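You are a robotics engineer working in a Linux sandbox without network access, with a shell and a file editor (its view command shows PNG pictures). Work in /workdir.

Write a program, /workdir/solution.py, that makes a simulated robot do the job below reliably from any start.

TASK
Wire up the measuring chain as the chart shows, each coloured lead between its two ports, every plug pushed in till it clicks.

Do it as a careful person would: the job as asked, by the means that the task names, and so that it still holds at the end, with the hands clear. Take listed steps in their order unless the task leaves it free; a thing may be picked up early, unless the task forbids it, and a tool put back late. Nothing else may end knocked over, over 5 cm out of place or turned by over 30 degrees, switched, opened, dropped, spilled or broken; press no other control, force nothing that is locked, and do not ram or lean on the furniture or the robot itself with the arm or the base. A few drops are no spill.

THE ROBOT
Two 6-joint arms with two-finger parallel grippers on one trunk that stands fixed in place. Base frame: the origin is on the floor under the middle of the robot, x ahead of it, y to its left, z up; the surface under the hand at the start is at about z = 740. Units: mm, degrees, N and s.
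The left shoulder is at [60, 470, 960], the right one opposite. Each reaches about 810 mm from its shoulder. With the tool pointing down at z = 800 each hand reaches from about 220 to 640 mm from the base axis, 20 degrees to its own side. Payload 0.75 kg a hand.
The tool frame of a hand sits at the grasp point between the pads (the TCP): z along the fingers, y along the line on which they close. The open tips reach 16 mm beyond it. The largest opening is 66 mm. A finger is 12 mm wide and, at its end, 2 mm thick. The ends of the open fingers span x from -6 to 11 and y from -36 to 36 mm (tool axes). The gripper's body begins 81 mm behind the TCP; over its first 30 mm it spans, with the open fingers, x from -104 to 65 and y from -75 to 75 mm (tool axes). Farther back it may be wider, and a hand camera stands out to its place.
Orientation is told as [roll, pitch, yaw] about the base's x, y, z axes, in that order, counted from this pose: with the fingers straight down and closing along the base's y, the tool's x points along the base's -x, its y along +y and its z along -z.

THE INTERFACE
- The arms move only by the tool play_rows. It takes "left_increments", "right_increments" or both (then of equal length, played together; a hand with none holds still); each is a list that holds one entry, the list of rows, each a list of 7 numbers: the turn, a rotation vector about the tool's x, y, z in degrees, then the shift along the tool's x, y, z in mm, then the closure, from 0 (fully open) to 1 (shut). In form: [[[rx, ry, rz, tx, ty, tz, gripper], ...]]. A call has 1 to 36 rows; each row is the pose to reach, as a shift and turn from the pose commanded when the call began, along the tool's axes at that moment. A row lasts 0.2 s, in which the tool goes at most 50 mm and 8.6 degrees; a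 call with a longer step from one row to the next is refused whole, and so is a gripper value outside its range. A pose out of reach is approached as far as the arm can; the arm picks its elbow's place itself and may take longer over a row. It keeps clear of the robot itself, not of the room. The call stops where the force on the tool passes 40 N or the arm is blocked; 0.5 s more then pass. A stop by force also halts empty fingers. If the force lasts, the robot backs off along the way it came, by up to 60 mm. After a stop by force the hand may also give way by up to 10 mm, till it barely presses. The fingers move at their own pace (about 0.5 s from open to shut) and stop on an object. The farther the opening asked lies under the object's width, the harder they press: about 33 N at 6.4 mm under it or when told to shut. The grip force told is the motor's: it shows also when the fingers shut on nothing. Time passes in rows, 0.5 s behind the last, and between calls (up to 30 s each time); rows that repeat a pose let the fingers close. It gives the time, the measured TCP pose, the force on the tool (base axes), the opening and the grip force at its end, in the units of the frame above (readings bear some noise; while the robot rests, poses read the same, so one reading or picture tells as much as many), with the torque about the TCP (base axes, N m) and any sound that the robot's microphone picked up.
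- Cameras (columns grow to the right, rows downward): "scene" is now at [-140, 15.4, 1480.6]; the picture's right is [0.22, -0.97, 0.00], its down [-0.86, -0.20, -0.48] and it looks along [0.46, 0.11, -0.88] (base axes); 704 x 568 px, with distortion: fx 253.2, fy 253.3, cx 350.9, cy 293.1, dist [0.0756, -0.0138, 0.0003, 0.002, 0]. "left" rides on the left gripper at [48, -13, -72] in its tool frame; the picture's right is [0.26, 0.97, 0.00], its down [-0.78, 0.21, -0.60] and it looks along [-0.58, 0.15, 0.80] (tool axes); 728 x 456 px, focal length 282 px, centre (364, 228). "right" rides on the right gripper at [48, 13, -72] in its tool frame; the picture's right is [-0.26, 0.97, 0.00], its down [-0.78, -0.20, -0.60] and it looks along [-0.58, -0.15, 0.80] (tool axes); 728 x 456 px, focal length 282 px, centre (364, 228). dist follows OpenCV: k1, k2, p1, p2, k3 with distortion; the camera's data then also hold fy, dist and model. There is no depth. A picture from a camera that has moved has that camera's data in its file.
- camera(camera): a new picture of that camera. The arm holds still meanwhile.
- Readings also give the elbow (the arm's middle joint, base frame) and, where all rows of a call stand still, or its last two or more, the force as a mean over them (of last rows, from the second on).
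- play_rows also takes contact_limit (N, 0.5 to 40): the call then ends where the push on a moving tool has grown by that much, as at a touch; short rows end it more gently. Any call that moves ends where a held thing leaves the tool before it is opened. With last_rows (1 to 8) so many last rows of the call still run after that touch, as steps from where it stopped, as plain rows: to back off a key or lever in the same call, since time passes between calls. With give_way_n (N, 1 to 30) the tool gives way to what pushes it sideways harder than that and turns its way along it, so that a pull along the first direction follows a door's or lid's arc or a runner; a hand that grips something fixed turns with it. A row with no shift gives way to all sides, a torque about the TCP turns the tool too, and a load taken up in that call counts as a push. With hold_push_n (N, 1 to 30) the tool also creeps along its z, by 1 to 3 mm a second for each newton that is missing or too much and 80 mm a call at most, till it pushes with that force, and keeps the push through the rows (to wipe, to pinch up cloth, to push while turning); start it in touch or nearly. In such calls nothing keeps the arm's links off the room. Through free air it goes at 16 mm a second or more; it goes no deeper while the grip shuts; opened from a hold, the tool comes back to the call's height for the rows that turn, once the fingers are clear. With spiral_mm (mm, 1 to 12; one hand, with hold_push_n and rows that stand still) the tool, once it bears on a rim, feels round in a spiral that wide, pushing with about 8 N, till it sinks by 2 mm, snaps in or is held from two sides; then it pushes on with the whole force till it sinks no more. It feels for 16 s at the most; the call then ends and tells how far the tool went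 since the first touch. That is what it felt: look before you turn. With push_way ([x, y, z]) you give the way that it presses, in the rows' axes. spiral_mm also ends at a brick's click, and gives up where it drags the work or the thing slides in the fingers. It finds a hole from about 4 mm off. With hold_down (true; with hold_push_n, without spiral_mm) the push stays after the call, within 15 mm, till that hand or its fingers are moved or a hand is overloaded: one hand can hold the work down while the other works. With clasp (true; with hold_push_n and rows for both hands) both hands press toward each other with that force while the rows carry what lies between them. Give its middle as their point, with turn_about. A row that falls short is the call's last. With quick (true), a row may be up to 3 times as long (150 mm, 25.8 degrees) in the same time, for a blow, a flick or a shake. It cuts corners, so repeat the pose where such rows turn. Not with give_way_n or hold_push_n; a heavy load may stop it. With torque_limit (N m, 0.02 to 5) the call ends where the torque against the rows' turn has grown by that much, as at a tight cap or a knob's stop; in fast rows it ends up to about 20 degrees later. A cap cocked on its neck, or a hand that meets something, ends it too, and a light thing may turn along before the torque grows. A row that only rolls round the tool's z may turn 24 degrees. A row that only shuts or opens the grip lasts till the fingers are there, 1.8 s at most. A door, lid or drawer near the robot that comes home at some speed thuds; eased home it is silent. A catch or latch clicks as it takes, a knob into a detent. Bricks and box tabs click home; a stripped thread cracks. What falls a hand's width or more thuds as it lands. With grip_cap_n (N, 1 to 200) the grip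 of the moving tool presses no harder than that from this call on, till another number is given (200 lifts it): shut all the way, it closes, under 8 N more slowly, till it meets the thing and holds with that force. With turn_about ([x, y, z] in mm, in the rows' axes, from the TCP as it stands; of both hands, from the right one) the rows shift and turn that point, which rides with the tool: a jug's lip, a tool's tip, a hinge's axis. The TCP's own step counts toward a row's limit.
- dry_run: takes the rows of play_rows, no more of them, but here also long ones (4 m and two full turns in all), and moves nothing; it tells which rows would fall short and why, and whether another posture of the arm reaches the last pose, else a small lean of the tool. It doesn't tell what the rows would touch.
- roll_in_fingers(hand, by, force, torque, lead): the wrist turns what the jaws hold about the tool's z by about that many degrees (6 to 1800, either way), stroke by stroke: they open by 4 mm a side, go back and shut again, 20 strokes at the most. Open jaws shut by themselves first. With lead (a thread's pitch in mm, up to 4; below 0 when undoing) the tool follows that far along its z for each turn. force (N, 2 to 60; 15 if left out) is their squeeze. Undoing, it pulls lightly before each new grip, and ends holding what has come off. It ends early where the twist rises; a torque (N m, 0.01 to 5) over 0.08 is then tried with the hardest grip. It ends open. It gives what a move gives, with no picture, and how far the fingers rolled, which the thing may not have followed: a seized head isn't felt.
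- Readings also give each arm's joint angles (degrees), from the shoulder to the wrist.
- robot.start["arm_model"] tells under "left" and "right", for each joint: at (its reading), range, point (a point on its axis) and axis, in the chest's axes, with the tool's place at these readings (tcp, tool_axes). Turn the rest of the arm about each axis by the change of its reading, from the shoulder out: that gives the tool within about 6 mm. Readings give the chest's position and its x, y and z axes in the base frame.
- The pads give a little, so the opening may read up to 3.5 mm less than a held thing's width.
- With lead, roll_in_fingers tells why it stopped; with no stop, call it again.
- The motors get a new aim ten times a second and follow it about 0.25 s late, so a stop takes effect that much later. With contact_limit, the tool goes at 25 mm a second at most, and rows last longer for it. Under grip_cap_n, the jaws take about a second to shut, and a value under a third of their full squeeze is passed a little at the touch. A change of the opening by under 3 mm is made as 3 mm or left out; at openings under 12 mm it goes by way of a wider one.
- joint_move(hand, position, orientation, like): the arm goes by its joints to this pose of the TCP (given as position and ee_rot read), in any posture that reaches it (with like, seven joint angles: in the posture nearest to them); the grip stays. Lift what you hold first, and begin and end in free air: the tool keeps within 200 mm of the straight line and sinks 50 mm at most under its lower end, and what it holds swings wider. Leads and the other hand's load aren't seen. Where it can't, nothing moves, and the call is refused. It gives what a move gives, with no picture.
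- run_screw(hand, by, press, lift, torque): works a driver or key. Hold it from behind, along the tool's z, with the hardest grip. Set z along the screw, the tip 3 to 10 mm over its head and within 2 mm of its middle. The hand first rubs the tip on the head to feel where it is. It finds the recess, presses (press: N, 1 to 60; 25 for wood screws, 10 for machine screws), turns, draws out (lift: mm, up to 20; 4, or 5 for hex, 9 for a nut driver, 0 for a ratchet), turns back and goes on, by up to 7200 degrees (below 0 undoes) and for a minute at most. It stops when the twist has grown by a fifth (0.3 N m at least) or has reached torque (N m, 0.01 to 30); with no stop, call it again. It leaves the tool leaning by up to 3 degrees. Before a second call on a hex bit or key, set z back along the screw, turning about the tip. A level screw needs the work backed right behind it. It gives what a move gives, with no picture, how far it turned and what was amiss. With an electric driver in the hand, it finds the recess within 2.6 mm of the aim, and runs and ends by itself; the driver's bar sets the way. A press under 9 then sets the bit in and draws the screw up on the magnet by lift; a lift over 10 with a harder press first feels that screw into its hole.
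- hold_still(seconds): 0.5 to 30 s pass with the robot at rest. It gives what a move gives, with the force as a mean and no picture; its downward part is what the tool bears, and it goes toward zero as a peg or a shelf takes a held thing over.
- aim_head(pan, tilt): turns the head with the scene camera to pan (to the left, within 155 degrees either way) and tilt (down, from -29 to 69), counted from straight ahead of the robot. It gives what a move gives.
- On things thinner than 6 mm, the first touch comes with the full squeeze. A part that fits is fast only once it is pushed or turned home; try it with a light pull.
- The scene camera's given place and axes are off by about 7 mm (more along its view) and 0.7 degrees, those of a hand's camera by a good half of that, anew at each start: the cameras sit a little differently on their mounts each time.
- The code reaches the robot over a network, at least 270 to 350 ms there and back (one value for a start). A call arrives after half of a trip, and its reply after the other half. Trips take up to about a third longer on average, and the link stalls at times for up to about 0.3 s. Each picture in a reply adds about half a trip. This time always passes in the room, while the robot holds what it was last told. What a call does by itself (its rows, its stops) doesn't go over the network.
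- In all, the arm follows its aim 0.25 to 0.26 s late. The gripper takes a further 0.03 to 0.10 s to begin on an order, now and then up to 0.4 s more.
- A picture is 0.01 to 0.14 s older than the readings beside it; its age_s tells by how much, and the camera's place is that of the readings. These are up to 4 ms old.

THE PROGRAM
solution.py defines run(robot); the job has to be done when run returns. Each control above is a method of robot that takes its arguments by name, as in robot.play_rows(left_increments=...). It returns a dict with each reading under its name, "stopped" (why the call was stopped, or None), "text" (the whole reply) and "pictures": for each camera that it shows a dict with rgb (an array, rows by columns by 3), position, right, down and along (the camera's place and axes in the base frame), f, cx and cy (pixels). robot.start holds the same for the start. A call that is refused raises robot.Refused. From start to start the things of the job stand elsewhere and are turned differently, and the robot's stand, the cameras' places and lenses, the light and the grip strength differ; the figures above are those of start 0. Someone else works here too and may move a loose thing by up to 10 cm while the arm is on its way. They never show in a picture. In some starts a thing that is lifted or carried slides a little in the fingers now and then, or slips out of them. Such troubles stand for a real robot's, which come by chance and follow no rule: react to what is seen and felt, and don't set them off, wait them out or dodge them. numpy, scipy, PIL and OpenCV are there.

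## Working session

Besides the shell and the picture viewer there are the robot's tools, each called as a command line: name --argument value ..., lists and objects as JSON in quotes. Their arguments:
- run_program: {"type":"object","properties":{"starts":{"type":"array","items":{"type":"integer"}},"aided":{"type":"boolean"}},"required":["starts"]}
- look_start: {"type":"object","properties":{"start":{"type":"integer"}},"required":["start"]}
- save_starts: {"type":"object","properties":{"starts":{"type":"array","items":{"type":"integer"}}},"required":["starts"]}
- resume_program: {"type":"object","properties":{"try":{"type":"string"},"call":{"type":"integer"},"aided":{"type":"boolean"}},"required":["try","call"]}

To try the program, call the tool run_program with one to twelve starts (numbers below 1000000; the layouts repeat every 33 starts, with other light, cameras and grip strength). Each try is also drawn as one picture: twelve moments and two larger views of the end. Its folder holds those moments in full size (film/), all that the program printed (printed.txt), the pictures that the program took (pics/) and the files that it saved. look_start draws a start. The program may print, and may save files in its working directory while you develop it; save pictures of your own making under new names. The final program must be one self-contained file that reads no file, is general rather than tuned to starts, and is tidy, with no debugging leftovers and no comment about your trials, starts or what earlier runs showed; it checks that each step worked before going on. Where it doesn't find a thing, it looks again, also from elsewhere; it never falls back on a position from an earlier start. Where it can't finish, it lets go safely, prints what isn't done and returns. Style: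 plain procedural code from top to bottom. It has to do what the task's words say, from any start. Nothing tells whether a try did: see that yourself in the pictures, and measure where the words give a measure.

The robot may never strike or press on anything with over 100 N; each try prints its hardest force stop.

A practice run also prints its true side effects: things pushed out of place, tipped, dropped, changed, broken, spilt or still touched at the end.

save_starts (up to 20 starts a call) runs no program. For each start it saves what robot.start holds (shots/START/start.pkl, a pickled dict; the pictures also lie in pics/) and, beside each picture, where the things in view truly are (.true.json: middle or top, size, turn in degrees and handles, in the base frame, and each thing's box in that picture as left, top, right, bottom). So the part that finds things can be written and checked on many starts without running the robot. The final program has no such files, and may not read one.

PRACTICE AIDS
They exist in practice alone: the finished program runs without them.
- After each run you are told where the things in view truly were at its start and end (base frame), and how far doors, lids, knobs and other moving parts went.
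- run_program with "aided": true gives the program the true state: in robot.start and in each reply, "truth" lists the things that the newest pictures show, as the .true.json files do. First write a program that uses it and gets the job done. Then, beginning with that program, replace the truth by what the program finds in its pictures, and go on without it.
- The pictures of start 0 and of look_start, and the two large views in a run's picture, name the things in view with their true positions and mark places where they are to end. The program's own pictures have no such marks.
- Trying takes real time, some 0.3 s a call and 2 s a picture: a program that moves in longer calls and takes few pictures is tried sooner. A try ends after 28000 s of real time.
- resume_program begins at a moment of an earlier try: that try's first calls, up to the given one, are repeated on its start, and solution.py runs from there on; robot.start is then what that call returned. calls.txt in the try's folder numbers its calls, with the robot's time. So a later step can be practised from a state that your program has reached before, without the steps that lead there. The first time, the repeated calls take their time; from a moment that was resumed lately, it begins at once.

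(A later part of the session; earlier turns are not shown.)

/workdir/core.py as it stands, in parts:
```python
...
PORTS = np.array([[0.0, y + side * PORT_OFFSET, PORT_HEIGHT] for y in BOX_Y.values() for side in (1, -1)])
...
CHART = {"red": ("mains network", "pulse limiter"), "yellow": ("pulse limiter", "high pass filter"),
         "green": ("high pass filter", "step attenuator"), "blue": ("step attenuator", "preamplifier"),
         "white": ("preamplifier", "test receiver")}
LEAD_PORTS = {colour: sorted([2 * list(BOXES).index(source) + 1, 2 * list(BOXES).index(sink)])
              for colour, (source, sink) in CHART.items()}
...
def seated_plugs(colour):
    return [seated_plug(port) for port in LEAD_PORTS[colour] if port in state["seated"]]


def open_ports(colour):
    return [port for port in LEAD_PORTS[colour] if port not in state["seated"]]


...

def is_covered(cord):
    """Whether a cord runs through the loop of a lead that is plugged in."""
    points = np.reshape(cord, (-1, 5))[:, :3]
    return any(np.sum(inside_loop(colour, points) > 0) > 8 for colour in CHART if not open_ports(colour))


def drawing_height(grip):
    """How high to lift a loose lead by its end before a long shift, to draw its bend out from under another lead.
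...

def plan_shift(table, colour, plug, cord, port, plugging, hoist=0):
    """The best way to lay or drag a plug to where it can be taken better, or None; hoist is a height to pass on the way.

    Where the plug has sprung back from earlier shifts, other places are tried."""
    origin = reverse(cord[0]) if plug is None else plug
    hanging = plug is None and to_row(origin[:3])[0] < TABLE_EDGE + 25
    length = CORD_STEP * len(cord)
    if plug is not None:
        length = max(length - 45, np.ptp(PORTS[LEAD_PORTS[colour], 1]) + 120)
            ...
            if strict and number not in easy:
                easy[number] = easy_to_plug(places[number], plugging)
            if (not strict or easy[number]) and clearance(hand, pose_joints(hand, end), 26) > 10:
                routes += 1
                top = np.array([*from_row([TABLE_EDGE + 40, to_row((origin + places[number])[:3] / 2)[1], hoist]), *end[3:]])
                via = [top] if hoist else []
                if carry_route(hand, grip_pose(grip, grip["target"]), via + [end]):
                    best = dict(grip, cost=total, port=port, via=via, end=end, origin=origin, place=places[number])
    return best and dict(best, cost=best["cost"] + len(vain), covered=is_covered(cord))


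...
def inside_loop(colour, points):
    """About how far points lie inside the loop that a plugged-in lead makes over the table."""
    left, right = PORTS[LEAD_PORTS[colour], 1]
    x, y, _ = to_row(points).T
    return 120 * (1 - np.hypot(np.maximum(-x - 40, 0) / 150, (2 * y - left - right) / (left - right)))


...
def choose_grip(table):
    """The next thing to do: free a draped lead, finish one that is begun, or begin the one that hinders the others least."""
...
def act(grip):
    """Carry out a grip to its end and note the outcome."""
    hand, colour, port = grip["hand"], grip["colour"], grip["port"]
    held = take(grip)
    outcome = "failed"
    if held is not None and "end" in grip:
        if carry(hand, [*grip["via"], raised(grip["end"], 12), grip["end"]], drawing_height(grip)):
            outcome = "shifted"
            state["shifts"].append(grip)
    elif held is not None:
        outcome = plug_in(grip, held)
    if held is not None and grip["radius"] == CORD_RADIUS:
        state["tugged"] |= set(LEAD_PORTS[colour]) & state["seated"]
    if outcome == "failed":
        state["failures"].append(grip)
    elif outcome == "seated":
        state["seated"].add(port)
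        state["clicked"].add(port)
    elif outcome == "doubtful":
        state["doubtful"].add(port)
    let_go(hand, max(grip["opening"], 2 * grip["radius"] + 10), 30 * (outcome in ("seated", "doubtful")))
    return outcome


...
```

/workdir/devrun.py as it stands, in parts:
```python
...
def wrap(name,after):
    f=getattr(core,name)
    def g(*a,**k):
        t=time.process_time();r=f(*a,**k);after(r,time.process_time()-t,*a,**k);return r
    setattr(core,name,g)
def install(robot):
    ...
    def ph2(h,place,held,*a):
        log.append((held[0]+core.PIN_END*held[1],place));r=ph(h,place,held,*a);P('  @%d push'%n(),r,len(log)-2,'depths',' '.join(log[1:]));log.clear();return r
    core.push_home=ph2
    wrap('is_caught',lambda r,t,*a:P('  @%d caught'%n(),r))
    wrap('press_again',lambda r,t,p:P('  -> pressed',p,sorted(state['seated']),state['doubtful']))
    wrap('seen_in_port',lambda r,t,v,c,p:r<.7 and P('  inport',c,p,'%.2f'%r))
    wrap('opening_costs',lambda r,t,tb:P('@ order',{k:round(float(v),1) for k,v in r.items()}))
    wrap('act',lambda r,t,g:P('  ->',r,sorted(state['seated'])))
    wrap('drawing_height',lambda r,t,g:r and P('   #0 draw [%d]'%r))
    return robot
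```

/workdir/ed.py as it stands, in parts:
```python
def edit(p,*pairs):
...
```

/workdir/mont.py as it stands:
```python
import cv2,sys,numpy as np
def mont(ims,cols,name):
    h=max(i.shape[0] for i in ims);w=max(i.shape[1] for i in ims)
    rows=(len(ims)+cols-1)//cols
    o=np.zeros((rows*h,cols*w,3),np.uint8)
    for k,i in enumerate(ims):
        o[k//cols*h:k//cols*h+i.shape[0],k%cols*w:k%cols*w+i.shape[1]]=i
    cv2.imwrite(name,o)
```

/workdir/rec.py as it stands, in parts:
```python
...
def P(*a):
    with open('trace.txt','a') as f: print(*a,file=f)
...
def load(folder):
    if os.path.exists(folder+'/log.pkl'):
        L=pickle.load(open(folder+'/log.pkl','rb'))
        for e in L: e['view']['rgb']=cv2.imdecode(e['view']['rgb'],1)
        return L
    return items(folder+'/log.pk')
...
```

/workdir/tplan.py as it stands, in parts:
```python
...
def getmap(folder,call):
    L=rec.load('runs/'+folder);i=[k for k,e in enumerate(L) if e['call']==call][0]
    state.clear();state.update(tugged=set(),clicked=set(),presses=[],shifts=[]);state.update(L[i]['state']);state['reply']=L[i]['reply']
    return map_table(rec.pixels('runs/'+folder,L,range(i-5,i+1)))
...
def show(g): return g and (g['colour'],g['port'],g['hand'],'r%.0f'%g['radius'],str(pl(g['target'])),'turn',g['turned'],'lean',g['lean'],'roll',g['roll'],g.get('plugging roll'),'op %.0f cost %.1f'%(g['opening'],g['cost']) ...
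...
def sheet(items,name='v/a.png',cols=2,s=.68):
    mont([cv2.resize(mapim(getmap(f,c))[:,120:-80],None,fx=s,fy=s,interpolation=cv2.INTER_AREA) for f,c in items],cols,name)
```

run_program --starts '[3316,4636,2646,4626,2650,2669,4649,2672,4652,4639]' --aided true

```text
start 3316: the program ran to its end; ended at 1076 s after 466 calls; force stops 0; side effects: none; picture: runs/043_start3316/film.png
truly, at the start (base frame, mm): red coaxial lead middle [358.0, 149.0, 745.0]; red coaxial plug middle [280.0, 251.0, 747.0], turned 29.0 degrees; red coaxial plug middle [318.0, 267.0, 747.0], turned 29.0 degrees; yellow coaxial lead middle [256.0, -305.0, 743.0]; yellow coaxial plug middle [292.0, -197.0, 747.0], turned -6.0 degrees; yellow coaxial plug middle [331.0, -219.0, 747.0], turned 124.0 degrees; green coaxial lead middle [433.0, 211.0, 743.0]; green coaxial plug middle [423.0, 370.0, 747.0], turned 174.0 degrees; green coaxial plug middle [466.0, 365.0, 747.0], turned 106.0 degrees; blue coaxial lead middle [387.0, -163.0, 743.0]; blue coaxial plug middle [353.0, -54.0, 747.0], turned 132.0 degrees; blue coaxial plug middle [397.0, -49.0, 747.0], turned 159.0 degrees; white coaxial lead middle [449.0, -261.0, 744.0]; white coaxial plug middle [398.0, -147.0, 747.0], turned 76.0 degrees; white coaxial plug middle [440.0, -134.0, 747.0], turned 28.0 degrees
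truly, at the end (base frame, mm): red coaxial lead middle [378.0, 186.0, 776.0]; red coaxial plug middle [480.0, 289.0, 782.0], turned 114.0 degrees; red coaxial plug middle [480.0, 71.0, 782.0], turned -158.0 degrees; yellow coaxial lead middle [380.0, 106.0, 760.0]; yellow coaxial plug middle [480.0, 211.0, 782.0], turned 89.0 degrees; yellow coaxial plug middle [480.0, 9.0, 782.0], turned -79.0 degrees; green coaxial lead middle [351.0, -32.0, 760.0]; green coaxial plug middle [480.0, 149.0, 781.0], turned -76.0 degrees; green coaxial plug middle [480.0, -209.0, 782.0], turned -90.0 degrees; blue coaxial lead middle [380.0, -172.0, 763.0]; blue coaxial plug middle [480.0, -69.0, 782.0], turned -86.0 degrees; blue coaxial plug middle [480.0, -271.0, 782.0], turned 91.0 degrees; white coaxial lead middle [366.0, -237.0, 762.0]; white coaxial plug middle [480.0, -131.0, 782.0], turned -84.0 degrees; white coaxial plug middle [480.0, -349.0, 782.0], turned -88.0 degrees
All ten plugs have clicked home.

start 4636: the program ran to its end; ended at 963 s after 419 calls; force stops 0; side effects: none; picture: runs/043_start4636/film.png
truly, at the start (base frame, mm): red coaxial lead middle [358.0, 149.0, 745.0]; red coaxial plug middle [280.0, 250.0, 747.0], turned 29.0 degrees; red coaxial plug middle [318.0, 267.0, 747.0], turned 29.0 degrees; yellow coaxial lead middle [256.0, -305.0, 743.0]; yellow coaxial plug middle [292.0, -197.0, 747.0], turned -6.0 degrees; yellow coaxial plug middle [331.0, -219.0, 747.0], turned 124.0 degrees; green coaxial lead middle [433.0, 211.0, 743.0]; green coaxial plug middle [423.0, 370.0, 747.0], turned 174.0 degrees; green coaxial plug middle [466.0, 365.0, 747.0], turned 106.0 degrees; blue coaxial lead middle [387.0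, -163.0, 743.0]; blue coaxial plug middle [353.0, -54.0, 747.0], turned 132.0 degrees; blue coaxial plug middle [397.0, -49.0, 747.0], turned 159.0 degrees; white coaxial lead middle [449.0, -261.0, 744.0]; white coaxial plug middle [398.0, -147.0, 747.0], turned 76.0 degrees; white coaxial plug middle [440.0, -134.0, 747.0], turned 28.0 degrees
truly, at the end (base frame, mm): red coaxial lead middle [377.0, 185.0, 778.0]; red coaxial plug middle [480.0, 289.0, 782.0], turned 93.0 degrees; red coaxial plug middle [480.0, 71.0, 782.0], turned -131.0 degrees; yellow coaxial lead middle [379.0, 109.0, 760.0]; yellow coaxial plug middle [480.0, 210.0, 782.0], turned 87.0 degrees; yellow coaxial plug middle [479.0, 9.0, 782.0], turned -65.0 degrees; green coaxial lead middle [351.0, -30.0, 761.0]; green coaxial plug middle [480.0, -209.0, 782.0], turned -93.0 degrees; green coaxial plug middle [480.0, 149.0, 781.0], turned 96.0 degrees; blue coaxial lead middle [379.0, -172.0, 764.0]; blue coaxial plug middle [480.0, -70.0, 782.0], turned -92.0 degrees; blue coaxial plug middle [479.0, -270.0, 783.0], turned 105.0 degrees; white coaxial lead middle [365.0, -235.0, 761.0]; white coaxial plug middle [480.0, -132.0, 782.0], turned -83.0 degrees; white coaxial plug middle [479.0, -348.0, 781.0], turned 47.0 degrees
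All ten plugs have clicked home.

start 2646: the program ran to its end; ended at 1074 s after 452 calls; force stops 0; side effects: none; picture: runs/043_start2646/film.png
truly, at the start (base frame, mm): red coaxial lead middle [371.0, 216.0, 743.0]; red coaxial plug middle [351.0, 328.0, 747.0], turned 73.0 degrees; red coaxial plug middle [392.0, 344.0, 747.0], turned 44.0 degrees; yellow coaxial lead middle [289.0, -379.0, 743.0]; yellow coaxial plug middle [270.0, -267.0, 747.0], turned 30.0 degrees; yellow coaxial plug middle [314.0, -268.0, 747.0], turned 159.0 degrees; green coaxial lead middle [446.0, 11.0, 743.0]; green coaxial plug middle [402.0, 159.0, 747.0], turned -171.0 degrees; green coaxial plug middle [445.0, 171.0, 747.0], turned 36.0 degrees; blue coaxial lead middle [335.0, -138.0, 743.0]; blue coaxial plug middle [317.0, -25.0, 747.0], turned 128.0 degrees; blue coaxial plug middle [361.0, -27.0, 747.0], turned 145.0 degrees; white coaxial lead middle [414.0, -260.0, 743.0]; white coaxial plug middle [399.0, -134.0, 747.0], turned 158.0 degrees; white coaxial plug middle [442.0, -137.0, 747.0], turned 24.0 degrees
truly, at the end (base frame, mm): red coaxial lead middle [368.0, 144.0, 764.0]; red coaxial plug middle [479.0, 239.0, 782.0], turned 88.0 degrees; red coaxial plug middle [479.0, 22.0, 782.0], turned -95.0 degrees; yellow coaxial lead middle [377.0, 56.0, 766.0]; yellow coaxial plug middle [479.0, 160.0, 782.0], turned -78.0 degrees; yellow coaxial plug middle [480.0, -41.0, 782.0], turned 88.0 degrees; green coaxial lead middle [385.0, -77.0, 769.0]; green coaxial plug middle [479.0, 98.0, 782.0], turned 83.0 degrees; green coaxial plug middle [479.0, -258.0, 782.0], turned 89.0 degrees; blue coaxial lead middle [378.0, -220.0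, 766.0]; blue coaxial plug middle [480.0, -119.0, 782.0], turned -92.0 degrees; blue coaxial plug middle [479.0, -321.0, 782.0], turned -92.0 degrees; white coaxial lead middle [366.0, -291.0, 762.0]; white coaxial plug middle [480.0, -181.0, 782.0], turned -86.0 degrees; white coaxial plug middle [480.0, -399.0, 782.0], turned -89.0 degrees
All ten plugs have clicked home.

start 4626: the program ran to its end; ended at 1066 s after 448 calls; force stops 0; side effects: none; picture: runs/043_start4626/film.png
truly, at the start (base frame, mm): red coaxial lead middle [371.0, 216.0, 743.0]; red coaxial plug middle [351.0, 328.0, 747.0], turned 73.0 degrees; red coaxial plug middle [392.0, 344.0, 747.0], turned 44.0 degrees; yellow coaxial lead middle [289.0, -379.0, 743.0]; yellow coaxial plug middle [270.0, -267.0, 747.0], turned 30.0 degrees; yellow coaxial plug middle [314.0, -268.0, 747.0], turned 159.0 degrees; green coaxial lead middle [446.0, 11.0, 743.0]; green coaxial plug middle [402.0, 159.0, 747.0], turned -171.0 degrees; green coaxial plug middle [445.0, 171.0, 747.0], turned 36.0 degrees; blue coaxial lead middle [335.0, -138.0, 743.0]; blue coaxial plug middle [317.0, -25.0, 747.0], turned 128.0 degrees; blue coaxial plug middle [361.0, -27.0, 747.0], turned 145.0 degrees; white coaxial lead middle [414.0, -260.0, 743.0]; white coaxial plug middle [399.0, -134.0, 747.0], turned 158.0 degrees; white coaxial plug middle [442.0, -137.0, 747.0], turned 24.0 degrees; wiring chart middle [766.0, -37.0, 898.0], turned -89.0 degrees
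truly, at the end (base frame, mm): red coaxial lead middle [366.0, 141.0, 771.0]; red coaxial plug middle [480.0, 239.0, 782.0], turned 72.0 degrees; red coaxial plug middle [479.0, 22.0, 783.0], turned -96.0 degrees; yellow coaxial lead middle [376.0, 57.0, 772.0]; yellow coaxial plug middle [479.0, 160.0, 782.0], turned -76.0 degrees; yellow coaxial plug middle [479.0, -41.0, 781.0], turned 85.0 degrees; green coaxial lead middle [385.0, -76.0, 771.0]; green coaxial plug middle [480.0, 98.0, 782.0], turned 84.0 degrees; green coaxial plug middle [479.0, -259.0, 782.0], turned 90.0 degrees; blue coaxial lead middle [378.0, -219.0, 767.0]; blue coaxial plug middle [479.0, -119.0, 783.0], turned -106.0 degrees; blue coaxial plug middle [479.0, -320.0, 782.0], turned -93.0 degrees; white coaxial lead middle [365.0, -290.0, 762.0]; white coaxial plug middle [480.0, -181.0, 782.0], turned -87.0 degrees; white coaxial plug middle [479.0, -398.0, 782.0], turned -91.0 degrees
All ten plugs have clicked home.

start 2650: the program ran to its end; ended at 1167 s after 491 calls; force stops 0; side effects: none; picture: runs/043_start2650/film.png
truly, at the start (base frame, mm): red coaxial lead middle [348.0, 297.0, 743.0]; red coaxial plug middle [369.0, 422.0, 747.0], turned 10.0 degrees; red coaxial plug middle [411.0, 407.0, 747.0], turned 48.0 degrees; yellow coaxial lead middle [408.0, -319.0, 743.0]; yellow coaxial plug middle [327.0, -237.0, 747.0], turned 64.0 degrees; yellow coaxial plug middle [364.0, -213.0, 747.0], turned -166.0 degrees; green coaxial lead middle [466.0, 64.0, 743.0]; green coaxial plug middle [460.0, 191.0, 747.0], turned -176.0 degrees; green coaxial plug middle [503.0, 200.0, 747.0], turned 63.0 degrees; blue coaxial lead middle [433.0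, -117.0, 743.0]; blue coaxial plug middle [455.0, -36.0, 748.0], turned 160.0 degrees; blue coaxial plug middle [499.0, -28.0, 748.0], turned 110.0 degrees; white coaxial lead middle [486.0, -286.0, 743.0]; white coaxial plug middle [430.0, -172.0, 748.0], turned 176.0 degrees; white coaxial plug middle [472.0, -160.0, 747.0], turned 42.0 degrees
truly, at the end (base frame, mm): red coaxial lead middle [416.0, 179.0, 764.0]; red coaxial plug middle [530.0, 289.0, 783.0], turned 115.0 degrees; red coaxial plug middle [530.0, 71.0, 782.0], turned -91.0 degrees; yellow coaxial lead middle [430.0, 114.0, 760.0]; yellow coaxial plug middle [530.0, 211.0, 782.0], turned -99.0 degrees; yellow coaxial plug middle [530.0, 9.0, 782.0], turned -64.0 degrees; green coaxial lead middle [419.0, -53.0, 771.0]; green coaxial plug middle [530.0, 149.0, 782.0], turned -88.0 degrees; green coaxial plug middle [529.0, -209.0, 782.0], turned -86.0 degrees; blue coaxial lead middle [433.0, -154.0, 765.0]; blue coaxial plug middle [530.0, -70.0, 782.0], turned 100.0 degrees; blue coaxial plug middle [529.0, -271.0, 782.0], turned 84.0 degrees; white coaxial lead middle [415.0, -240.0, 760.0]; white coaxial plug middle [529.0, -132.0, 781.0], turned 78.0 degrees; white coaxial plug middle [529.0, -349.0, 782.0], turned -12.0 degrees
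All ten plugs have clicked home.

start 2669: the program ran to its end; ended at 1780 s after 737 calls; force stops 1, the hardest at 41 N; side effects: none; picture: runs/043_start2669/film.png
truly, at the start (base frame, mm): red coaxial lead middle [288.0, 216.0, 743.0]; red coaxial plug middle [266.0, 340.0, 747.0], turned 22.0 degrees; red coaxial plug middle [310.0, 340.0, 747.0], turned 124.0 degrees; yellow coaxial lead middle [216.0, -296.0, 745.0]; yellow coaxial plug middle [236.0, -185.0, 747.0], turned -170.0 degrees; green coaxial lead middle [370.0, 91.0, 743.0]; green coaxial plug middle [367.0, 246.0, 747.0], turned 157.0 degrees; green coaxial plug middle [410.0, 236.0, 747.0], turned 0.0 degrees; blue coaxial lead middle [284.0, -110.0, 743.0]; blue coaxial plug middle [294.0, -3.0, 747.0], turned 96.0 degrees; blue coaxial plug middle [334.0, -22.0, 748.0], turned 32.0 degrees; white coaxial lead middle [325.0, -238.0, 743.0]; white coaxial plug middle [362.0, -117.0, 747.0], turned 129.0 degrees; white coaxial plug middle [401.0, -136.0, 747.0], turned 59.0 degrees; wiring chart middle [693.0, -73.0, 898.0], turned -92.0 degrees
truly, at the end (base frame, mm): red coaxial lead middle [316.0, 183.0, 763.0]; red coaxial plug middle [430.0, 289.0, 782.0], turned 124.0 degrees; red coaxial plug middle [429.0, 72.0, 782.0], turned -113.0 degrees; yellow coaxial lead middle [381.0, 116.0, 777.0]; yellow coaxial plug middle [430.0, 211.0, 782.0], turned 90.0 degrees; yellow coaxial plug middle [430.0, 9.0, 782.0], turned 91.0 degrees; green coaxial lead middle [339.0, -26.0, 765.0]; green coaxial plug middle [430.0, -208.0, 782.0], turned -91.0 degrees; green coaxial plug middle [430.0, 149.0, 782.0], turned -92.0 degrees; blue coaxial lead middle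 [332.0, -175.0, 766.0]; blue coaxial plug middle [430.0, -69.0, 782.0], turned -88.0 degrees; blue coaxial plug middle [430.0, -271.0, 782.0], turned -90.0 degrees; white coaxial lead middle [316.0, -241.0, 763.0]; white coaxial plug middle [430.0, -131.0, 782.0], turned -89.0 degrees; white coaxial plug middle [430.0, -349.0, 782.0], turned -91.0 degrees
All ten plugs have clicked home.

start 4649: the program ran to its end; ended at 1829 s after 756 calls; force stops 1, the hardest at 50 N; side effects: none; picture: runs/043_start4649/film.png
truly, at the start (base frame, mm): red coaxial lead middle [288.0, 215.0, 743.0]; red coaxial plug middle [266.0, 340.0, 747.0], turned 22.0 degrees; red coaxial plug middle [310.0, 340.0, 747.0], turned 124.0 degrees; yellow coaxial lead middle [216.0, -296.0, 745.0]; yellow coaxial plug middle [236.0, -185.0, 747.0], turned -170.0 degrees; green coaxial lead middle [370.0, 91.0, 743.0]; green coaxial plug middle [367.0, 246.0, 747.0], turned 157.0 degrees; green coaxial plug middle [410.0, 235.0, 747.0], turned 0.0 degrees; blue coaxial lead middle [284.0, -110.0, 743.0]; blue coaxial plug middle [294.0, -3.0, 747.0], turned 96.0 degrees; blue coaxial plug middle [334.0, -22.0, 748.0], turned 32.0 degrees; white coaxial lead middle [325.0, -238.0, 743.0]; white coaxial plug middle [362.0, -117.0, 747.0], turned 129.0 degrees; white coaxial plug middle [401.0, -137.0, 747.0], turned 59.0 degrees; wiring chart middle [693.0, -73.0, 898.0], turned -92.0 degrees
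truly, at the end (base frame, mm): red coaxial lead middle [315.0, 179.0, 770.0]; red coaxial plug middle [429.0, 289.0, 783.0], turned 97.0 degrees; red coaxial plug middle [430.0, 71.0, 782.0], turned -138.0 degrees; yellow coaxial lead middle [344.0, 118.0, 772.0]; yellow coaxial plug middle [430.0, 211.0, 782.0], turned -90.0 degrees; yellow coaxial plug middle [430.0, 9.0, 782.0], turned -91.0 degrees; green coaxial lead middle [332.0, -26.0, 779.0]; green coaxial plug middle [430.0, -209.0, 782.0], turned -90.0 degrees; green coaxial plug middle [430.0, 149.0, 782.0], turned 91.0 degrees; blue coaxial lead middle [332.0, -175.0, 767.0]; blue coaxial plug middle [430.0, -69.0, 782.0], turned -88.0 degrees; blue coaxial plug middle [430.0, -271.0, 782.0], turned -90.0 degrees; white coaxial lead middle [316.0, -242.0, 762.0]; white coaxial plug middle [430.0, -131.0, 782.0], turned -87.0 degrees; white coaxial plug middle [430.0, -349.0, 782.0], turned -90.0 degrees
All ten plugs have clicked home.

start 2672: the program ran to its end; ended at 1054 s after 461 calls; force stops 0; side effects: none; picture: runs/043_start2672/film.png
truly, at the start (base frame, mm): red coaxial lead middle [265.0, 319.0, 743.0]; red coaxial plug middle [225.0, 439.0, 747.0], turned 38.0 degrees; red coaxial plug middle [269.0, 445.0, 747.0], turned 76.0 degrees; yellow coaxial lead middle [257.0, -241.0, 743.0]; yellow coaxial plug middle [223.0, -131.0, 747.0], turned 38.0 degrees; yellow coaxial plug middle [267.0, -127.0, 747.0], turned 166.0 degrees; green coaxial lead middle [334.0, 122.0, 743.0]; green coaxial plug middle [365.0, 277.0, 747.0], turned 144.0 degrees; green coaxial plug middle [407.0, 262.0, 747.0], turned 19.0 degrees; blue coaxial lead middle [225.0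, -25.0, 743.0]; blue coaxial plug middle [215.0, 89.0, 747.0], turned 121.0 degrees; blue coaxial plug middle [259.0, 84.0, 747.0], turned 142.0 degrees; white coaxial lead middle [367.0, -132.0, 743.0]; white coaxial plug middle [362.0, -6.0, 747.0], turned 153.0 degrees; white coaxial plug middle [405.0, -11.0, 747.0], turned 21.0 degrees
truly, at the end (base frame, mm): red coaxial lead middle [316.0, 230.0, 763.0]; red coaxial plug middle [430.0, 339.0, 782.0], turned -112.0 degrees; red coaxial plug middle [430.0, 121.0, 782.0], turned -87.0 degrees; yellow coaxial lead middle [328.0, 160.0, 762.0]; yellow coaxial plug middle [429.0, 260.0, 782.0], turned 86.0 degrees; yellow coaxial plug middle [430.0, 60.0, 782.0], turned 86.0 degrees; green coaxial lead middle [301.0, 19.0, 759.0]; green coaxial plug middle [429.0, 199.0, 782.0], turned 103.0 degrees; green coaxial plug middle [429.0, -158.0, 782.0], turned -93.0 degrees; blue coaxial lead middle [328.0, -121.0, 767.0]; blue coaxial plug middle [429.0, -20.0, 782.0], turned -87.0 degrees; blue coaxial plug middle [430.0, -221.0, 782.0], turned -89.0 degrees; white coaxial lead middle [316.0, -191.0, 761.0]; white coaxial plug middle [430.0, -81.0, 782.0], turned -83.0 degrees; white coaxial plug middle [430.0, -298.0, 782.0], turned -66.0 degrees
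All ten plugs have clicked home.

start 4652: the program ran to its end; ended at 1014 s after 441 calls; force stops 0; side effects: none; picture: runs/043_start4652/film.png
truly, at the start (base frame, mm): red coaxial lead middle [265.0, 319.0, 743.0]; red coaxial plug middle [226.0, 439.0, 747.0], turned 38.0 degrees; red coaxial plug middle [269.0, 445.0, 747.0], turned 76.0 degrees; yellow coaxial lead middle [257.0, -241.0, 743.0]; yellow coaxial plug middle [223.0, -131.0, 747.0], turned 38.0 degrees; yellow coaxial plug middle [267.0, -127.0, 747.0], turned 166.0 degrees; green coaxial lead middle [334.0, 122.0, 743.0]; green coaxial plug middle [365.0, 277.0, 747.0], turned 144.0 degrees; green coaxial plug middle [407.0, 262.0, 747.0], turned 19.0 degrees; blue coaxial lead middle [225.0, -25.0, 743.0]; blue coaxial plug middle [215.0, 89.0, 747.0], turned 121.0 degrees; blue coaxial plug middle [259.0, 84.0, 747.0], turned 142.0 degrees; white coaxial lead middle [367.0, -132.0, 743.0]; white coaxial plug middle [362.0, -6.0, 747.0], turned 153.0 degrees; white coaxial plug middle [405.0, -11.0, 747.0], turned 20.0 degrees; wiring chart middle [689.0, -37.0, 898.0], turned -86.0 degrees
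truly, at the end (base frame, mm): red coaxial lead middle [316.0, 230.0, 762.0]; red coaxial plug middle [430.0, 339.0, 782.0], turned -99.0 degrees; red coaxial plug middle [430.0, 121.0, 782.0], turned -85.0 degrees; yellow coaxial lead middle [329.0, 162.0, 764.0]; yellow coaxial plug middle [430.0, 261.0, 783.0], turned 100.0 degrees; yellow coaxial plug middle [430.0, 59.0, 782.0], turned 87.0 degrees; green coaxial lead middle [301.0, 19.0, 760.0]; green coaxial plug middle [430.0, 199.0, 782.0], turned 92.0 degrees; green coaxial plug middle [429.0, -158.0, 782.0], turned -93.0 degrees; blue coaxial lead middle [327.0, -120.0, 768.0]; blue coaxial plug middle [430.0, -20.0, 782.0], turned -86.0 degrees; blue coaxial plug middle [429.0, -221.0, 782.0], turned -88.0 degrees; white coaxial lead middle [315.0, -191.0, 761.0]; white coaxial plug middle [430.0, -82.0, 782.0], turned -85.0 degrees; white coaxial plug middle [429.0, -299.0, 782.0], turned -68.0 degrees; filament spool middle [330.0, -880.0, 961.0], turned 180.0 degrees
All ten plugs have clicked home.

start 4639: the program ran to its end; ended at 1572 s after 652 calls; force stops 0; side effects: none; picture: runs/043_start4639/film.png
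truly, at the start (base frame, mm): red coaxial lead middle [444.0, 281.0, 743.0]; red coaxial plug middle [437.0, 408.0, 747.0], turned 16.0 degrees; red coaxial plug middle [481.0, 403.0, 747.0], turned 143.0 degrees; yellow coaxial lead middle [355.0, -344.0, 743.0]; yellow coaxial plug middle [352.0, -227.0, 747.0], turned 44.0 degrees; yellow coaxial plug middle [395.0, -240.0, 747.0], turned 159.0 degrees; green coaxial lead middle [561.0, 190.0, 790.0]; green coaxial plug middle [460.0, 283.0, 748.0], turned 32.0 degrees; green coaxial plug middle [497.0, 307.0, 747.0], turned 39.0 degrees; blue coaxial lead middle [456.0, -132.0, 743.0]; blue coaxial plug middle [439.0, -19.0, 747.0], turned 55.0 degrees; blue coaxial plug middle [484.0, -21.0, 747.0], turned 163.0 degrees; white coaxial lead middle [467.0, -285.0, 744.0]; white coaxial plug middle [471.0, -156.0, 748.0], turned -93.0 degrees; white coaxial plug middle [508.0, -168.0, 747.0], turned 150.0 degrees
truly, at the end (base frame, mm): red coaxial lead middle [416.0, 181.0, 762.0]; red coaxial plug middle [530.0, 289.0, 782.0], turned 85.0 degrees; red coaxial plug middle [530.0, 71.0, 782.0], turned 82.0 degrees; yellow coaxial lead middle [428.0, 108.0, 763.0]; yellow coaxial plug middle [529.0, 210.0, 782.0], turned -84.0 degrees; yellow coaxial plug middle [530.0, 9.0, 782.0], turned -87.0 degrees; green coaxial lead middle [401.0, -26.0, 757.0]; green coaxial plug middle [529.0, -208.0, 781.0], turned 88.0 degrees; green coaxial plug middle [530.0, 148.0, 782.0], turned -88.0 degrees; blue coaxial lead middle [429.0, -172.0, 774.0]; blue coaxial plug middle [529.0, -70.0, 782.0], turned 90.0 degrees; blue coaxial plug middle [530.0, -271.0, 782.0], turned 90.0 degrees; white coaxial lead middle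 [417.0, -241.0, 764.0]; white coaxial plug middle [529.0, -131.0, 782.0], turned 90.0 degrees; white coaxial plug middle [529.0, -348.0, 781.0], turned -91.0 degrees
All ten plugs have clicked home.
```

```bash
cd /workdir && cp core.py solution.py; python3 tr.py $(ls -d runs/043* | sed 's#runs/##') | grep -E "==| g[38] |FAIL|draw|None"
```

```text
== 043_start2646
@281 g3 L C(-82,198,457) l20 $4.8 36.9>(-200,425,99) w3.9 #draw[338] sh
@302 g3 L P(-203,422,108) l32 $0.2 p3 ok
@332 g8 L P(-35,318,51) l30 $3.1 >(-140,0,-81) sh
@354 g8 R P(-120,23,263) l20 $1.0 p7 ok
== 043_start2650
@299 g8 L P(-44,222,102) t-25 l15 $5.7 >(-200,0,-60) w27.6! FAIL
@316 g8 L C(-41,169,422) l20 $5.7 54.9>(-140,-25,0) w4.0 #draw[338] sh
@337 g8 R P(-133,-31,311) l20 $0.6 p3 ok
@366 g3 L P(-151,125,50) l26 $0.4 p2 ok
== 043_start2669
@122 y5 L P(-102,247,174) l32 $0.4 UNSEEN w25.5! FAIL
@139 y5 L P(-100,251,160) l20 $1.9 UNSEEN w25.5! FAIL
@156 y5 L P(-102,247,173) l32 $3.9 UNSEEN w25.5! FAIL
@173 y5 L P(-102,247,173) l20 $5.4 UNSEEN w25.5! FAIL
@262 w10 R P(-114,-386,307) l32 $1.2 p2X caughtF p7X caughtF NOFIT FAIL
@433 g8 L C(-39,171,461) t180 l20 $6.1 90.9>(-160,0,79) w4.1 #draw[338] #440FORCE FAIL
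@454 g8 L C(-44,206,432) l20 $5.1 54.9>(-100,125,59) w3.8 sh
@476 g8 R P(-101,195,52) l38 $1.0 p4 ok
@507 g3 L P(-113,18,43) l20 $0.7 p4 ok
== 043_start2672
@288 g8 L C(-59,192,432) l20 $5.5 54.9>(-100,-25,20) w4.2 #draw[338] sh
@310 g8 R P(-88,-39,337) t-25 l15 $3.6 >(-100,-375,-80) sh
@331 g8 R P(-100,-373,280) l32 $0.6 p4 ok
@361 g3 L P(-119,130,68) l32 $0.6 p5 ok
== 043_start3316
@270 g8 L C(-31,335,451) t-40 l40 $6.8 54.9>(-140,0,40) w3.2 #draw[338] sh
@293 g8 R P(-123,-34,324) l32 $0.6 p4 ok
@323 g3 L C(-156,211,433) l20 $5.5 54.9>(-160,25,20) w3.0 sh
@344 g3 L P(-168,45,53) l26 $0.6 p4 ok
== 043_start4626
@279 g3 L C(-81,199,464) l20 $4.8 36.9>(-200,425,99) w4.0 #draw[338] sh
@300 g3 L P(-197,423,106) l32 $0.2 p3 ok
@329 g8 L P(-45,325,52) l30 $3.1 >(-120,0,-81) sh
@351 g8 R P(-106,45,271) l14 $1.0 p5 ok
== 043_start4636
@273 g8 L P(-72,394,90) l15 r-8 $3.9 >(-160,0,-80) #draw[338] sh
@296 g8 R P(-169,3,274) l14 $0.8 p3 ok
@325 g3 L P(-128,239,65) l26 $0.7 p3 ok
== 043_start4639
@70 g8 L P(-83,309,126) l15 r-8 $7.6 >(-180,-25,-80) sh
@93 g8 R P(-183,-12,268) l14 $0.8 p4 ok
@123 g3 L P(-71,229,87) l20 $1.4 p4 ok
@298 w10 R P(-37,-143,78) l0 r-8 $3.7 >(-160,-275,-100) #draw[198] sh
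@321 w10 R P(-173,-284,223) l32 r-7 $1.9 NOFIT FAIL
@511 b6 R P(-165,-340,230) l32 $0.4 p2X caughtF p2X caughtF p2X caughtF FAIL
== 043_start4649
@70 y2 R C(-235,-204,471) t-140 l-20 $7.1 36.9>(-100,125,79) w1.5 #77left FAIL
@324 g8 L C(-43,189,462) t180 l20 $5.8 72.9>(-160,0,79) w3.6 #draw[338] sh
@347 g8 R P(-247,9,152) t25 l15 $3.3 >(-140,25,-1) sh
@371 g8 L P(-102,131,280) l15 $2.8 >(-120,0,-81) UNSEEN w25.8! FAIL
@388 g8 L P(-103,131,270) l0 $3.9 >(-120,0,-81) UNSEEN w25.8! FAIL
@405 g8 R C(-83,88,483) l20 $6.3 108.9>(-120,25,99) UNSEEN w15.0! FAIL
@422 g8 R P(-103,131,274) l-15 $5.1 >(-120,0,-81) UNSEEN w25.8! FAIL
@439 g8 L C(-106,165,449) t-140 l0 $6.9 36.9>(-120,0,-81) w3.3 #draw[338] #446FORCE #447['heard: thud'] FAIL
@460 g8 L P(-96,171,312) l15 $3.5 >(-120,25,-61) UNSEEN w26.1! FAIL
@477 g8 L P(-132,206,139) t180 l0 $3.3 >(-120,25,-41) #draw[338] sh
@500 g8 R P(-111,30,311) l26 $0.8 p4 ok
@532 g3 L P(-148,23,52) l20 $0.7 p4 ok
== 043_start4652
@293 g8 L C(-57,192,438) l20 $5.5 54.9>(-100,-25,20) w3.8 #draw[338] sh
@315 g8 R P(-91,-37,339) l32 $3.2 p4 ok
@345 g3 L P(-85,214,63) l32 $0.6 p4 ok
```

```bash
cd /workdir && cmp core.py solution.py && grep -A9 "^@433" runs/043_start2669/trace.txt | cut -c1-330; grep -A10 "^@439" runs/043_start4649/trace.txt | cut -c1-330; python3 - <<'E'
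from tplan import *
import rec
for f,cs in (('043_start2669',(439,440,441)),('043_start4649',(445,446,447))):
    for e in rec.load('runs/'+f):
        if e['call'] in cs: r=e['reply'];print(f,e['call'],r['left_position'],r['left_ee_rot'],r['left_force'],r['left_width'],r['left_elbow'],r['right_position'],r['left_joint angles'])
sheet([('043_start2669',433),('043_start2669',454),('043_start2669',122),('043_start4649',324),('043_start4649',347),('043_start4649',371),('043_start4649',439),('043_start4649',460),('043_start4649',477)],cols=3,s=.55)
E
```

```text
@433 t=1045 map 1.4s r[-135  365   89]2.0 r[-179  364   90]1.9 g[-78 271  75]2.0 g[-36 260  77]1.9
@ order {'red': 7.0, 'green': 0.0}
GRIP 1.1s ('green', 8, 'left', 'r3', '[-39 171 461]', 'turn', 180, 'lean', 20, 'roll', 0, None, 'op 17 cost 6.1', (90.9, '[-160    0   79]'))
  @436 again [0. 0. 0. 0. 0.]
  @437 run_in [-0.9 -1.2  1. ] [-0.2  0.4  0.5  0.1 -0.1 -0.1]
  @439 take 4.1 32.7 [2.6 0.  1. ]
   #0 draw [338]
   # 440 play_rows ['stopped in row 13 (left hand): the force on the tool passed its limit at 41 N (the readings are from after the']
  -> failed [2, 5, 6, 7, 9, 10]
@454 t=1090 map 1.5s r[-135  365   90]2.0 r[-179  364   90]1.9 g[-78 271  73]2.0 g[-20 254  57]1.9
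@439 t=1056 map 1.1s r[-135  365   90]2.0 r[-179  364   89]1.9 g[-109  202   92]1.9
@ order {'red': 2.6, 'green': 0.0}
GRIP 1.3s ('green', 8, 'left', 'r3', '[-106  165  449]', 'turn', -140, 'lean', 0, 'roll', 0, None, 'op 31 cost 6.9', (36.9, '[-120    0  -81]'))
  @442 again [0. 0. 0. 0. 0.]
  @443 run_in [-1.6  1.   1.3] [-0.3  0.6  0.2  0.2 -0.  -0.2]
  @445 take 3.3 33.2 [-2.2  0.  -0.9]
   #0 draw [338]
   # 446 play_rows ['stopped in row 12 (left hand): the force on the tool passed its limit at 50 N (the readings are from after the']
   # 447 play_rows ['heard: thud']
  -> failed [2, 5, 6, 7, 9, 10]
@460 t=1098 map 1.4s r[-137  359   70]2.0 r[-181  366   67]1.7 g[-132  206  150]2.0 g[-96 171 312]1.3
```

View /workdir/v/a.png

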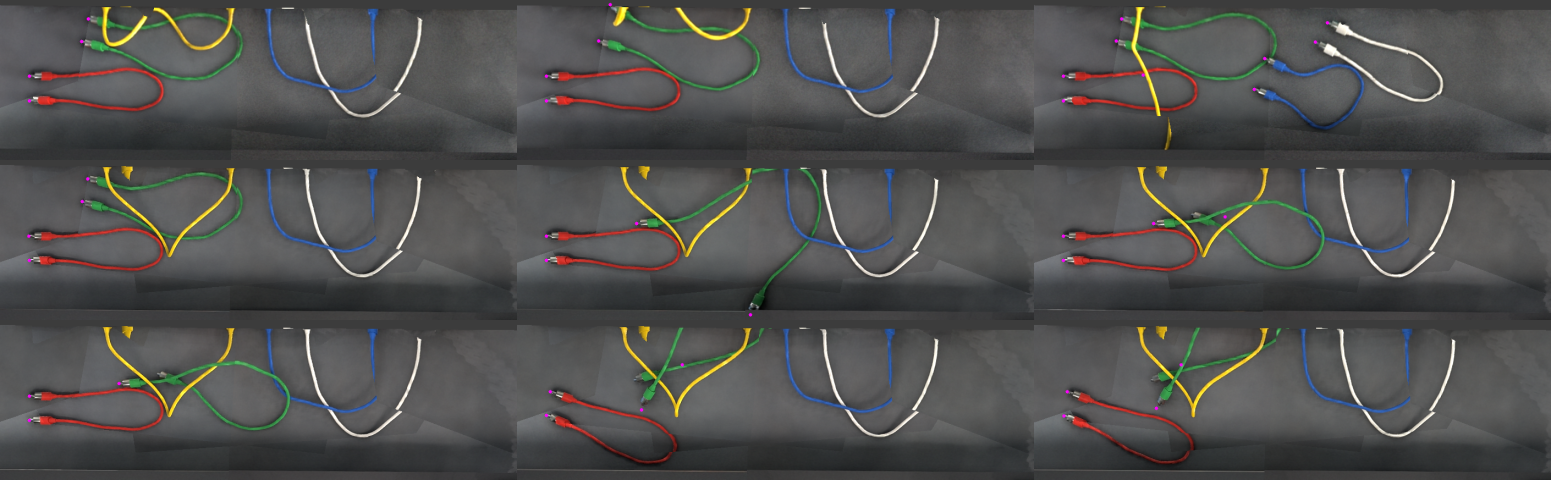

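```bash
cd /workdir && python3 - <<'E'
from ed import edit
edit('50',(('def is_covered(cord):','def plan_shift(table,'),'''def drawing_height(grip, cord):
    """How high to lift a loose lead by its end before a long shift, to draw its bend out from under another lead.

    A bend that stays under it curls up and throws the plug when the fingers open.
    A cord that is gripped inside the other lead's loop is kept low, since its plug would hook that loop."""
    if seated_plugs(grip["colour"]) or np.linalg.norm(grip["place"][:2] - grip["origin"][:2]) < 180:
        return 0.0
    loops = [colour for colour in CHART if not open_ports(colour)]
    covered = any(np.sum(inside_loop(colour, np.reshape(cord, (-1, 5))[:, :3]) > 0) > 8 for colour in loops)
    hooks = "trail" in grip and (grip["trail"] > 100 or any(inside_loop(colour, grip["target"][:3]) > -15 for colour in loops))
    return np.ptp(PORTS[LEAD_PORTS[grip["colour"]], 1]) - 20 if covered and not hooks else 0.0


'''),('covered=is_covered(cord))','draw=drawing_height(best, cord))'))
edit('60',('drawing_height(grip)):','grip["draw"]):'))
edit('devrun.py',("    wrap('drawing_height',lambda r,t,g:r and P('   #0 draw [%d]'%r))\n","    wrap('carry',lambda r,t,h,e,d=0:d and P('   #0 draw [%d]'%d))\n"))
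E
sh build.sh; python3 lint.py core.py | tail -3; cp core.py solution.py; rm -rf src_044; cp -r src src_044
python3 - <<'E'
from tplan import *
for f,c in (('043_start2669',433),('043_start4649',324),('043_start3316',270),('043_start2650',316),('043_start2646',281),('043_start4636',273),('042_start3308',274),('043_start4639',70),('042_start4624',418)):
    g=choose_grip(getmap(f,c));print(f,c,show(g)[:5],g.get('draw'))
E
timeout 500 python3 mock.py 2>&1 | tail -3; diff src_037/60_handle.py src/60_handle.py
```

```text
state keys {'aim': 7, 'rough row': 2, 'robot': 2, 'sightings': 4, 'clicked': 5, 'clicks': 5, 'closure': 3, 'row': 17, 'seated': 11, 'shifts': 2, 'failures': 5, 'reply': 5, 'tugged': 4, 'mount': 2, 'errors': 8, 'presses': 6, 'grey': 2, 'goal': 13, 'doubtful': 10}
1774 lines; over 120/140/150: [56, 0, 0] 130
blank runs []
043_start2669 433 ('green', 8, 'left', 'r3', '[-39 171 461]') 0.0
043_start4649 324 ('green', 8, 'left', 'r3', '[-43 189 462]') 0.0
043_start3316 270 ('green', 8, 'left', 'r3', '[-31 335 451]') 338.0
043_start2650 316 ('green', 8, 'left', 'r3', '[-41 169 422]') 0.0
043_start2646 281 ('green', 3, 'left', 'r3', '[-82 198 457]') 0.0
043_start4636 273 ('green', 8, 'left', 'r7', '[-72 394  90]') 338.0
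042_start3308 274 ('green', 8, 'left', 'r7', '[-71 374  89]') 338.0
043_start4639 70 ('green', 8, 'left', 'r7', '[-83 309 126]') 0.0
042_start4624 418 ('green', 8, 'left', 'r7', '[-39 312  57]') 0.0
Not done: the blue lead is not clicked into the step attenuator's output.
Not done: the white lead is not clicked into the preamplifier's output.
Not done: the white lead is not clicked into the test receiver's input.
83,85c83,86
< def carry(hand, ends):
<     """Take what the hand holds to the ends; tells whether it is still held there."""
<     route = carry_route(hand, state["goal"][hand], ends, high=width(hand) > 10 and len(state["seated"]) > 1)
---
> def carry(hand, ends, draw=0.0):
>     """Take what the hand holds to the ends, first drawing it up by that much; tells whether it is still held there."""
>     start = state["goal"][hand]
>     route = carry_route(hand, start, ends, high=width(hand) > 10 and len(state["seated"]) > 1)
87a89,90
>     tops = [raised(np.array([*start[:3], *(start[3:] + route[1][3:]) / 2]), height) for height in np.arange(draw, 150, -30)]
>     route[1:1] = next(([top] for top in tops if is_clear(hand, [route[0], top, route[1]], 14, 8)), [])
209c212
<         if carry(hand, [*grip["via"], raised(grip["end"], 12), grip["end"]]):
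---
>         if carry(hand, [*grip["via"], raised(grip["end"], 12), grip["end"]], grip["draw"]):
```

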